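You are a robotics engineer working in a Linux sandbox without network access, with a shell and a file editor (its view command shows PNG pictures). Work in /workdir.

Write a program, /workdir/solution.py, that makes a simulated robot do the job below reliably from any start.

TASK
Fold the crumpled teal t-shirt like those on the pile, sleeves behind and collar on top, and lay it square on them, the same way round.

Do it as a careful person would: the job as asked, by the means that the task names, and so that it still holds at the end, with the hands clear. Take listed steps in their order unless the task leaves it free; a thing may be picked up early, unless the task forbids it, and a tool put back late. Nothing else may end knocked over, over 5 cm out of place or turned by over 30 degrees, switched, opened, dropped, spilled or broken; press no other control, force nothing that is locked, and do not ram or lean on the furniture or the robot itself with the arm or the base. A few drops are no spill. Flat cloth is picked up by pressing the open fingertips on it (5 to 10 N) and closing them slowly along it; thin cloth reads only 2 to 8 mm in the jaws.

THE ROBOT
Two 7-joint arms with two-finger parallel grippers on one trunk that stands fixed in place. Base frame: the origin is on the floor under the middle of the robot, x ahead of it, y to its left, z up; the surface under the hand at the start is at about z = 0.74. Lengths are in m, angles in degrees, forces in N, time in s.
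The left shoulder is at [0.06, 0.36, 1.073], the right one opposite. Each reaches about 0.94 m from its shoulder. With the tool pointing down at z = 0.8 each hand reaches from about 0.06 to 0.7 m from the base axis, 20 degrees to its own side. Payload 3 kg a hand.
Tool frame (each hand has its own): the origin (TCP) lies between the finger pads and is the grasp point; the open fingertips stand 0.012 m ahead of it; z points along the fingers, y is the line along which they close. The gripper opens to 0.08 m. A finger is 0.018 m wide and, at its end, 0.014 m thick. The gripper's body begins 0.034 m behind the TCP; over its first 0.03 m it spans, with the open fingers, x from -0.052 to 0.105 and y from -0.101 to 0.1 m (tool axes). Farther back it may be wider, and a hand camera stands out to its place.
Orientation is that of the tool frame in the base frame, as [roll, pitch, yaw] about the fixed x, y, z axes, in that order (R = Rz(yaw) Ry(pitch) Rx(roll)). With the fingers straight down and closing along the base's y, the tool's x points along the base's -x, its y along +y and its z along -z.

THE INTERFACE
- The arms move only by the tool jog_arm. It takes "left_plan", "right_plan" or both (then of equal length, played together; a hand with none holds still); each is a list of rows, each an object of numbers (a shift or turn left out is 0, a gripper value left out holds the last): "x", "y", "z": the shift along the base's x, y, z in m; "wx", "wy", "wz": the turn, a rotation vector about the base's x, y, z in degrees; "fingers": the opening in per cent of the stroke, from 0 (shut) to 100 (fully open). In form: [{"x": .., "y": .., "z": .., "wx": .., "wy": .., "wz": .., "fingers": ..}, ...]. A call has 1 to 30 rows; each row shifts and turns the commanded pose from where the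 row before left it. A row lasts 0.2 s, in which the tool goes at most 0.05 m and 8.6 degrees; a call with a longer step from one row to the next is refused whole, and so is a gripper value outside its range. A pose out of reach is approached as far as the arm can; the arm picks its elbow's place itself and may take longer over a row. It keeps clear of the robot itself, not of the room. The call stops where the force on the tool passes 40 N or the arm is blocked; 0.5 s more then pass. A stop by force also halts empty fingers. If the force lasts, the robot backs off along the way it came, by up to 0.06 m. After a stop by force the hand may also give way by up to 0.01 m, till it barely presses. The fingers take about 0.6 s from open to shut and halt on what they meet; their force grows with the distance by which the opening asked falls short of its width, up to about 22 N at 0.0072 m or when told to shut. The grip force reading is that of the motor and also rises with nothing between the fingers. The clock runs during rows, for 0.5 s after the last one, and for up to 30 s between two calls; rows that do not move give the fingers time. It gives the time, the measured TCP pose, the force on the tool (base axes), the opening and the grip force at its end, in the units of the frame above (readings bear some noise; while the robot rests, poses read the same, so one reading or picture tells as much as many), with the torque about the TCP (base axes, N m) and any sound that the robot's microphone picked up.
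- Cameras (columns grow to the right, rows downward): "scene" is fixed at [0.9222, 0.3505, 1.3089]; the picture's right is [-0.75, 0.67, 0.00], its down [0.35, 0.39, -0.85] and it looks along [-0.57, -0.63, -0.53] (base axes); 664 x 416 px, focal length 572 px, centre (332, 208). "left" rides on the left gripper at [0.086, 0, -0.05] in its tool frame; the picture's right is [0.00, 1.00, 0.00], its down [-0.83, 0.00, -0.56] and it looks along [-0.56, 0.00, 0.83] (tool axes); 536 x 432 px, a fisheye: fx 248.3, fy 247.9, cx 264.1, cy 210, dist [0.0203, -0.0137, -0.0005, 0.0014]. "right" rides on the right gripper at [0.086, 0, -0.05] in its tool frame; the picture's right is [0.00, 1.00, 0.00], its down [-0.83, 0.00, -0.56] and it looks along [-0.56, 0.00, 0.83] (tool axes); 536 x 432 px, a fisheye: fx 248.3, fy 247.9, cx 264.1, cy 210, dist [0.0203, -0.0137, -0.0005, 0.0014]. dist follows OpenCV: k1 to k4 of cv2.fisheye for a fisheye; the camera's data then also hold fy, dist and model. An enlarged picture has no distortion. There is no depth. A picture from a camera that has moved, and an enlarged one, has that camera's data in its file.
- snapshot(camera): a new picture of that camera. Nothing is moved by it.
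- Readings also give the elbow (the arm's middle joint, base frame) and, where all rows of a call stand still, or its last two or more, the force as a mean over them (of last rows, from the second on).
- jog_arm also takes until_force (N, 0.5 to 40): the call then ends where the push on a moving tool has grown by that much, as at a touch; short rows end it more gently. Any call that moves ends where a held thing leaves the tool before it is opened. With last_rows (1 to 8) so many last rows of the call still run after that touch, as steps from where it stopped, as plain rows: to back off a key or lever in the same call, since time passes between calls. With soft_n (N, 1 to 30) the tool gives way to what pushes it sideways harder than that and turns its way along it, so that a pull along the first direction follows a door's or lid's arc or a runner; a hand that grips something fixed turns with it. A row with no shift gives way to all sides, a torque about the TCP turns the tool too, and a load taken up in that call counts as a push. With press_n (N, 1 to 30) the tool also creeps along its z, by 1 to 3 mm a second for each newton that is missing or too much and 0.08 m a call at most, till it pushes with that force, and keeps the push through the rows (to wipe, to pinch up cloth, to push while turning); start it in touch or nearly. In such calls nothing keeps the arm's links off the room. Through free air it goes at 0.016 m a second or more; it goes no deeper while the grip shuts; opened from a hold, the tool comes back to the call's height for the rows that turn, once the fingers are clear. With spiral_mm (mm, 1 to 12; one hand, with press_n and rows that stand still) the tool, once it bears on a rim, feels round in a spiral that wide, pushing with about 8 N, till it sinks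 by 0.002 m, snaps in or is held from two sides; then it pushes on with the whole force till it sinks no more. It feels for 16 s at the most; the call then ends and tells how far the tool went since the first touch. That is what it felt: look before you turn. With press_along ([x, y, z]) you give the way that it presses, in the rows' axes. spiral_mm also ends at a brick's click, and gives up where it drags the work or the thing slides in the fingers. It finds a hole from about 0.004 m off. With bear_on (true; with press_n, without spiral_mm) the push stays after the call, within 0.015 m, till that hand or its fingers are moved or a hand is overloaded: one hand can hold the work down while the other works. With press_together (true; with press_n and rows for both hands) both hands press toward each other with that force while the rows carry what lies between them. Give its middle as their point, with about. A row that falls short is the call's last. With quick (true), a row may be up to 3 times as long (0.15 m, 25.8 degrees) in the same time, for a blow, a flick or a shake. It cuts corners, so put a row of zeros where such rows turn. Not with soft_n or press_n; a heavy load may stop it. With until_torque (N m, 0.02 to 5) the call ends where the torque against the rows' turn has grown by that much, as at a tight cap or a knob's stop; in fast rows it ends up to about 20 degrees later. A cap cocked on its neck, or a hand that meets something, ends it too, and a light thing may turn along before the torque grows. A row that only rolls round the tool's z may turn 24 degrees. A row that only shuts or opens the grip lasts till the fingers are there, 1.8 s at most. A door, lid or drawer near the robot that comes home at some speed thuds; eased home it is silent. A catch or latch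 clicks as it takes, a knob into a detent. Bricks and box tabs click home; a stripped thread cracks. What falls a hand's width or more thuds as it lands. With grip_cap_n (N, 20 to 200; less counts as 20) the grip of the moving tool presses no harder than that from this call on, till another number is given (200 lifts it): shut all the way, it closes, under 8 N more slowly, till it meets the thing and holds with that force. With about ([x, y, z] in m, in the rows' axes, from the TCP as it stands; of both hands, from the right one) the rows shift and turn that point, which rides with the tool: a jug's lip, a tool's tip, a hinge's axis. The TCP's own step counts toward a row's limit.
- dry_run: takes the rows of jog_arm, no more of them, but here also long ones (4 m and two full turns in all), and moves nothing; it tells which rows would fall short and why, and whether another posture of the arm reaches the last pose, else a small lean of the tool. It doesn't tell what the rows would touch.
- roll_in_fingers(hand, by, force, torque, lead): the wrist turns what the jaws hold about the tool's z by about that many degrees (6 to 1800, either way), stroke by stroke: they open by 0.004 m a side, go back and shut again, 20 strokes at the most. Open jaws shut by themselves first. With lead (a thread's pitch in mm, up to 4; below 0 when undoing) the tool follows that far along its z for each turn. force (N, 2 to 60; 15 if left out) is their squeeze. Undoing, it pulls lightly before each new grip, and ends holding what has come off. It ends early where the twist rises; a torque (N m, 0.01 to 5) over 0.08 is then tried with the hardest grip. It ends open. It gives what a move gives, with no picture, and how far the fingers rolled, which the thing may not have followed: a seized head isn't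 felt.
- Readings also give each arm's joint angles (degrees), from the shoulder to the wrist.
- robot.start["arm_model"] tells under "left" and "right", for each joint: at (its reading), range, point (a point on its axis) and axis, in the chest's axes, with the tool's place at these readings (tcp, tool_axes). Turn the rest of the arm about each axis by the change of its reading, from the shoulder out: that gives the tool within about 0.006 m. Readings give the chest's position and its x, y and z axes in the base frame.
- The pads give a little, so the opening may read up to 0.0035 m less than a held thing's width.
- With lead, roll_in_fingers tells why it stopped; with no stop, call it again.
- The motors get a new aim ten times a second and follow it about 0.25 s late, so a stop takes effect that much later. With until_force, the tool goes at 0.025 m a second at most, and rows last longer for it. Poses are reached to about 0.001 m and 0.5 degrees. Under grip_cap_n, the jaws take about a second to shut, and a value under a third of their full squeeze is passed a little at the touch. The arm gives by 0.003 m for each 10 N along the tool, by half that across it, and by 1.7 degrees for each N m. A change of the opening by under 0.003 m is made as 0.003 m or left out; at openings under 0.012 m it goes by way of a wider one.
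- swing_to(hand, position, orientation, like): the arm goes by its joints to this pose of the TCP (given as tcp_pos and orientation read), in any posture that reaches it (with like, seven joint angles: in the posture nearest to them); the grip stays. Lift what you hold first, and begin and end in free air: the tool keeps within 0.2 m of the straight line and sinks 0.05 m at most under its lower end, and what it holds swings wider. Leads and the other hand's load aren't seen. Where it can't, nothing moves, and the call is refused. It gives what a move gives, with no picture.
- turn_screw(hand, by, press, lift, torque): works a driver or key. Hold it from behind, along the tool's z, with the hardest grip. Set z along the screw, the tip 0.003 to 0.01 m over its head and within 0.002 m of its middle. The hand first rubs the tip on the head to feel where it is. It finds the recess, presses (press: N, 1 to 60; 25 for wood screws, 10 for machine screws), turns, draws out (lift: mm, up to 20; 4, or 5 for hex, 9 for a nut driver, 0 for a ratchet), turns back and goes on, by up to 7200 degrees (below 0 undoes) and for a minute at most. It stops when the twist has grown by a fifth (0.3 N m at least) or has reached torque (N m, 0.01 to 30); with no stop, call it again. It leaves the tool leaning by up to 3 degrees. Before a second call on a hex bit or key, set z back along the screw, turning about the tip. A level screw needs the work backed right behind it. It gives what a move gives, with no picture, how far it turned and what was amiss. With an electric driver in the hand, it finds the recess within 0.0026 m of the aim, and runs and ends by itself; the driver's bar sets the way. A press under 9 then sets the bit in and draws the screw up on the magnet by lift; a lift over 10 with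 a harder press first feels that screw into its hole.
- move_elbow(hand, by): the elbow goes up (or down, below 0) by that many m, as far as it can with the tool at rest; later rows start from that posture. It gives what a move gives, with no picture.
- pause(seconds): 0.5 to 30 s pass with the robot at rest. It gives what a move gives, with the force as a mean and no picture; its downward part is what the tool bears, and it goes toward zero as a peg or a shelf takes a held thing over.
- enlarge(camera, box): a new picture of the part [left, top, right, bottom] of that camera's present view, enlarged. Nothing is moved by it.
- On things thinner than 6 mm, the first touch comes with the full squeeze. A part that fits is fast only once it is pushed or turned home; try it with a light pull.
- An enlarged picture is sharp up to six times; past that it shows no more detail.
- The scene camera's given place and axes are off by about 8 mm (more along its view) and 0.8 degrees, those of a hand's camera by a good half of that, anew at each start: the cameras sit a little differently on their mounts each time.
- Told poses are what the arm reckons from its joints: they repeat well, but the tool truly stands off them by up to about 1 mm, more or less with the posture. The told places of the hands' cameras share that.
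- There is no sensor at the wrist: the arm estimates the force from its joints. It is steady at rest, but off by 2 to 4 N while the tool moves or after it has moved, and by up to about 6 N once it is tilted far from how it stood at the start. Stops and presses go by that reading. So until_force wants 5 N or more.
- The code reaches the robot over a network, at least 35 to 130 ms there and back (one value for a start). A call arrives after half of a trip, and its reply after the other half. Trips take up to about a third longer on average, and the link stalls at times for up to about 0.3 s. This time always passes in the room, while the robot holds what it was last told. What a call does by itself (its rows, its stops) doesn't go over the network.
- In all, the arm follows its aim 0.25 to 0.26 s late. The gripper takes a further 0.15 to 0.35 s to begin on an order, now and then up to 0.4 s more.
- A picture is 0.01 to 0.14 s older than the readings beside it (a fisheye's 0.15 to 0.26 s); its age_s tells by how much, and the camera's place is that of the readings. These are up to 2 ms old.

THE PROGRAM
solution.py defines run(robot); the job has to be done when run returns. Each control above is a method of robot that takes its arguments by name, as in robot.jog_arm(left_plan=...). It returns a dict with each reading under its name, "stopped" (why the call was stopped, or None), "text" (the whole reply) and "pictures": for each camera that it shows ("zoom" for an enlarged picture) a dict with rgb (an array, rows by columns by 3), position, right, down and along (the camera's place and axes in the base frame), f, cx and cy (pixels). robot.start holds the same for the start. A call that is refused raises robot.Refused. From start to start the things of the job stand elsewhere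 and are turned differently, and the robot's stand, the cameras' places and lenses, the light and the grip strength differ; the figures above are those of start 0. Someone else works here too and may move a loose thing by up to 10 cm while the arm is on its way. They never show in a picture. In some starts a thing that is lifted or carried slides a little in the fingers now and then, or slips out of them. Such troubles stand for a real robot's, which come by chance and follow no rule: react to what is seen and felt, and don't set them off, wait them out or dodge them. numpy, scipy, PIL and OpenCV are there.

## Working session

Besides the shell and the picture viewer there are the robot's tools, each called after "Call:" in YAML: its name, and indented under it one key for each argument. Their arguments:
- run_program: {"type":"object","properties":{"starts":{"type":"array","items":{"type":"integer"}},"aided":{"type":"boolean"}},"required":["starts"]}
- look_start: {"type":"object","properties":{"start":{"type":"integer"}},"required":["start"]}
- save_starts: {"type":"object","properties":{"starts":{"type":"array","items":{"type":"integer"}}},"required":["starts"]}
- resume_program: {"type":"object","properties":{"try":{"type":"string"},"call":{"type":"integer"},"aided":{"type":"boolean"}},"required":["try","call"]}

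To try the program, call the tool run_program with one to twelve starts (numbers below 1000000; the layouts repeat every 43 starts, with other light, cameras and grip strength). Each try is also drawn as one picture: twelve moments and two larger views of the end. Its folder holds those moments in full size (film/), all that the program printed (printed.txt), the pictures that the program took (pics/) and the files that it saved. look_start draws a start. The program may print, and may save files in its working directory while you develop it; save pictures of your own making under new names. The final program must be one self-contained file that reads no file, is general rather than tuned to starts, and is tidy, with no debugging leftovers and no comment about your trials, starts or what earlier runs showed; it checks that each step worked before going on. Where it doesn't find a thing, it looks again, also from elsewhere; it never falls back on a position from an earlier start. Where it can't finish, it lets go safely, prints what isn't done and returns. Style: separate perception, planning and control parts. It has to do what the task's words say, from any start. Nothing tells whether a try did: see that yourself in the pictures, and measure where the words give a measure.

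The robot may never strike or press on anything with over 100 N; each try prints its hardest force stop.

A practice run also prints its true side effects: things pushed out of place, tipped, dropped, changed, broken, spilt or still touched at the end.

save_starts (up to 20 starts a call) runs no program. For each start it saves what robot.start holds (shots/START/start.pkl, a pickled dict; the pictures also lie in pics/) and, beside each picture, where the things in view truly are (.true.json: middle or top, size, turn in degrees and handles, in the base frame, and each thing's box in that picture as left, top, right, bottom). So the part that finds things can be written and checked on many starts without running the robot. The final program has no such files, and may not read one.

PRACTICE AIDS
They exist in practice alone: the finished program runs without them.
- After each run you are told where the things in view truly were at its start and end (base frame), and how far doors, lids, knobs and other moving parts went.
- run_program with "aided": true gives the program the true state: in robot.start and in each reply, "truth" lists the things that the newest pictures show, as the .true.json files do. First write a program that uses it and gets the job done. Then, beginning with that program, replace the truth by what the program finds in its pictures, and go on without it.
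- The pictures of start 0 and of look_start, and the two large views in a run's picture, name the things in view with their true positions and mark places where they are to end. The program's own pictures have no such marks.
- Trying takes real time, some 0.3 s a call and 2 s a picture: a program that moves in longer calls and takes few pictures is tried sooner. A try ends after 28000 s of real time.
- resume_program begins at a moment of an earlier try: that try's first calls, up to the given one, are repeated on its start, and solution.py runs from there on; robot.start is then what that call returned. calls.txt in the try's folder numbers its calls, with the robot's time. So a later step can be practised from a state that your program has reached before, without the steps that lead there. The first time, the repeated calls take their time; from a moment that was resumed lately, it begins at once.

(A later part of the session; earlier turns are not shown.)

View /workdir/view/a.png

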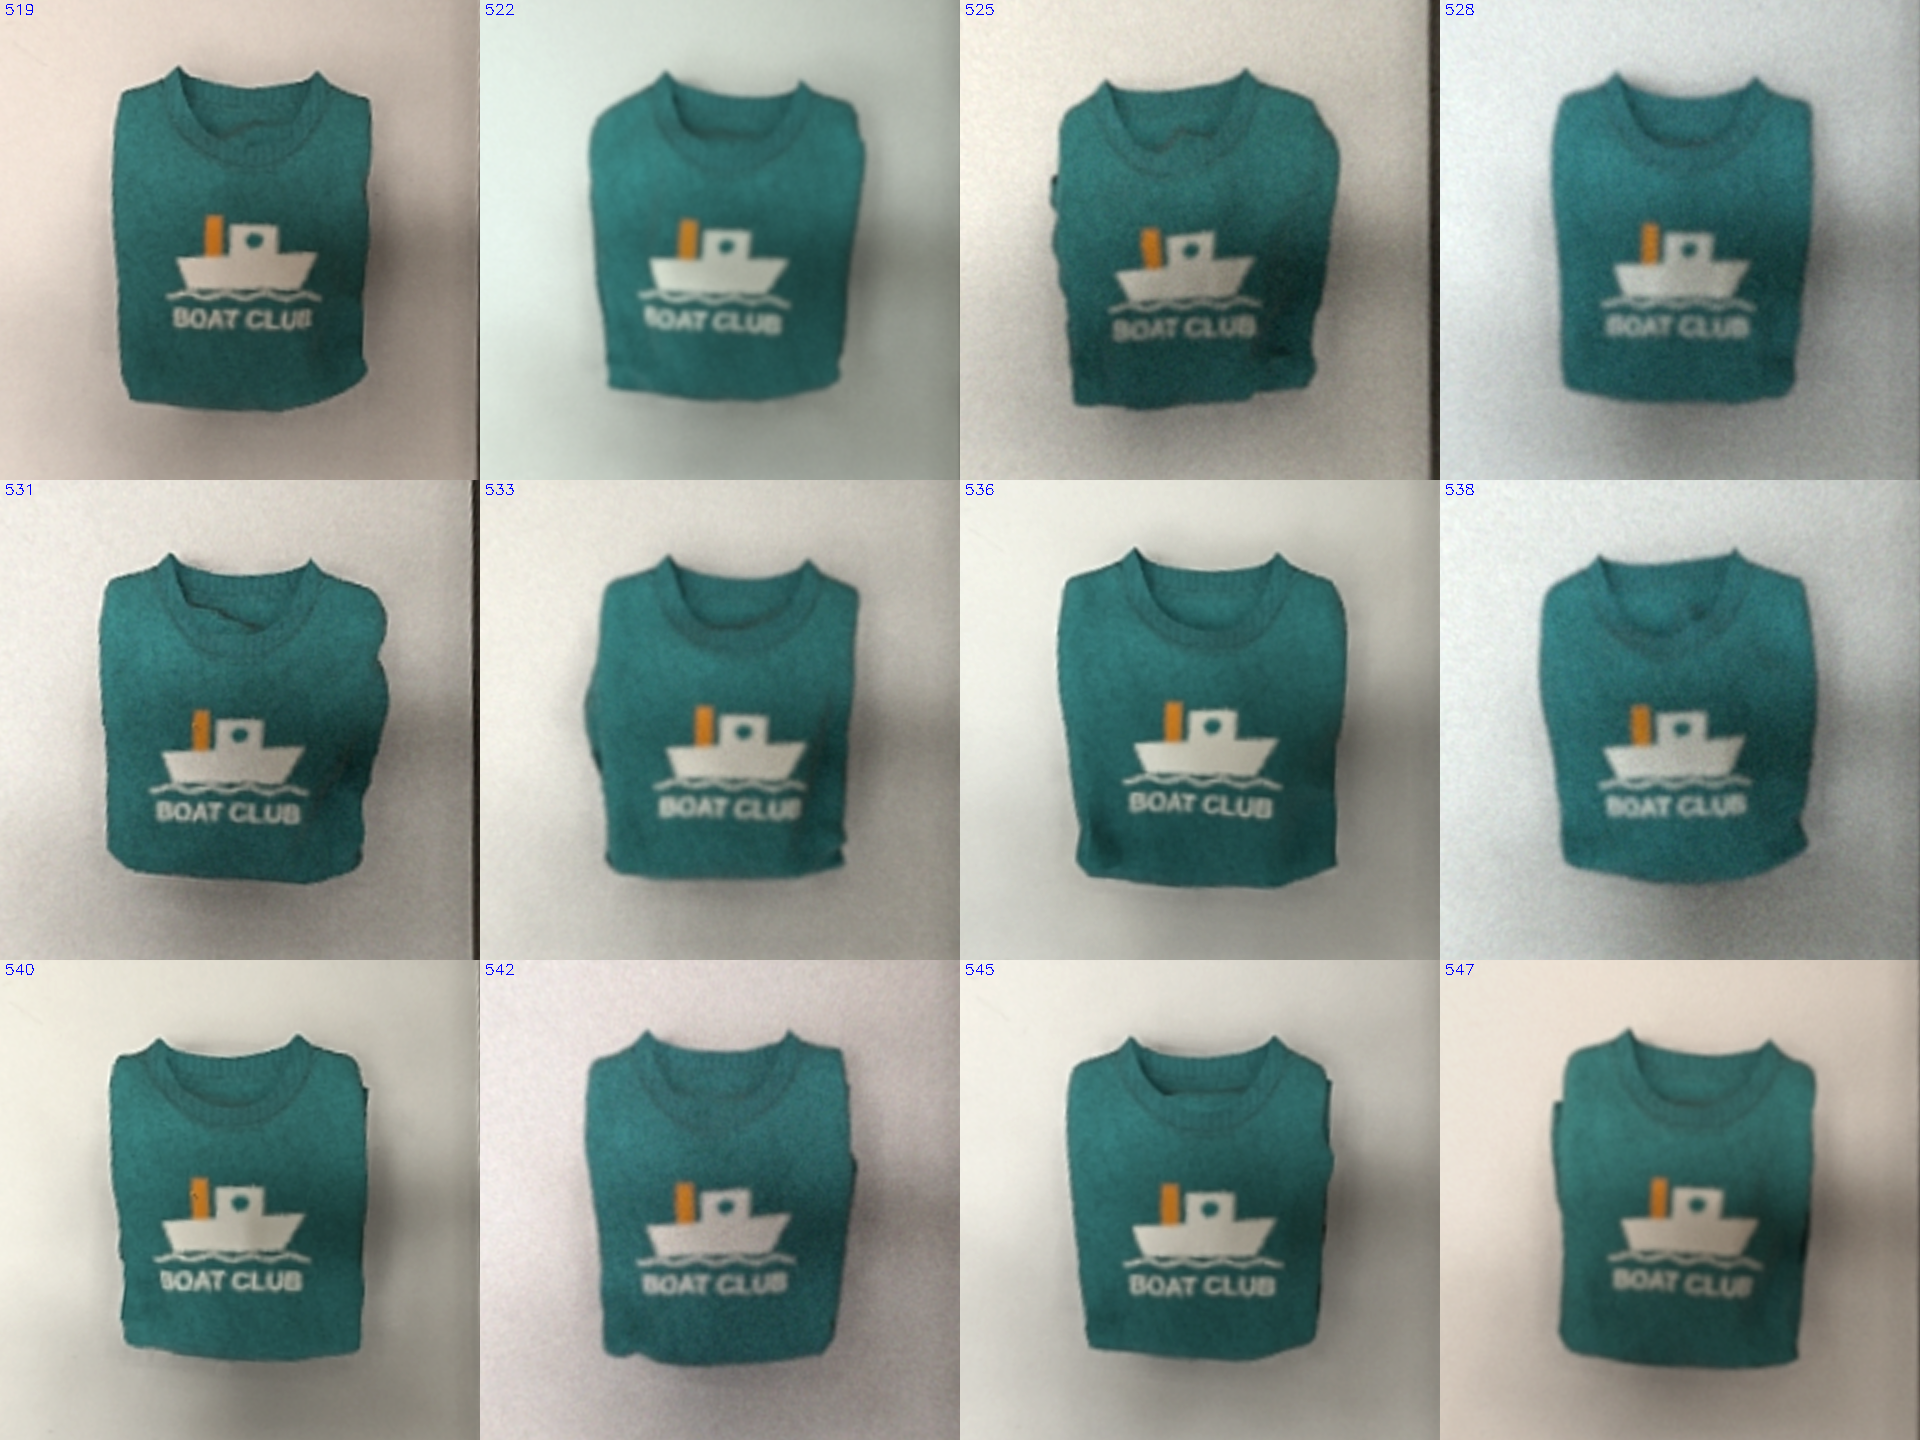

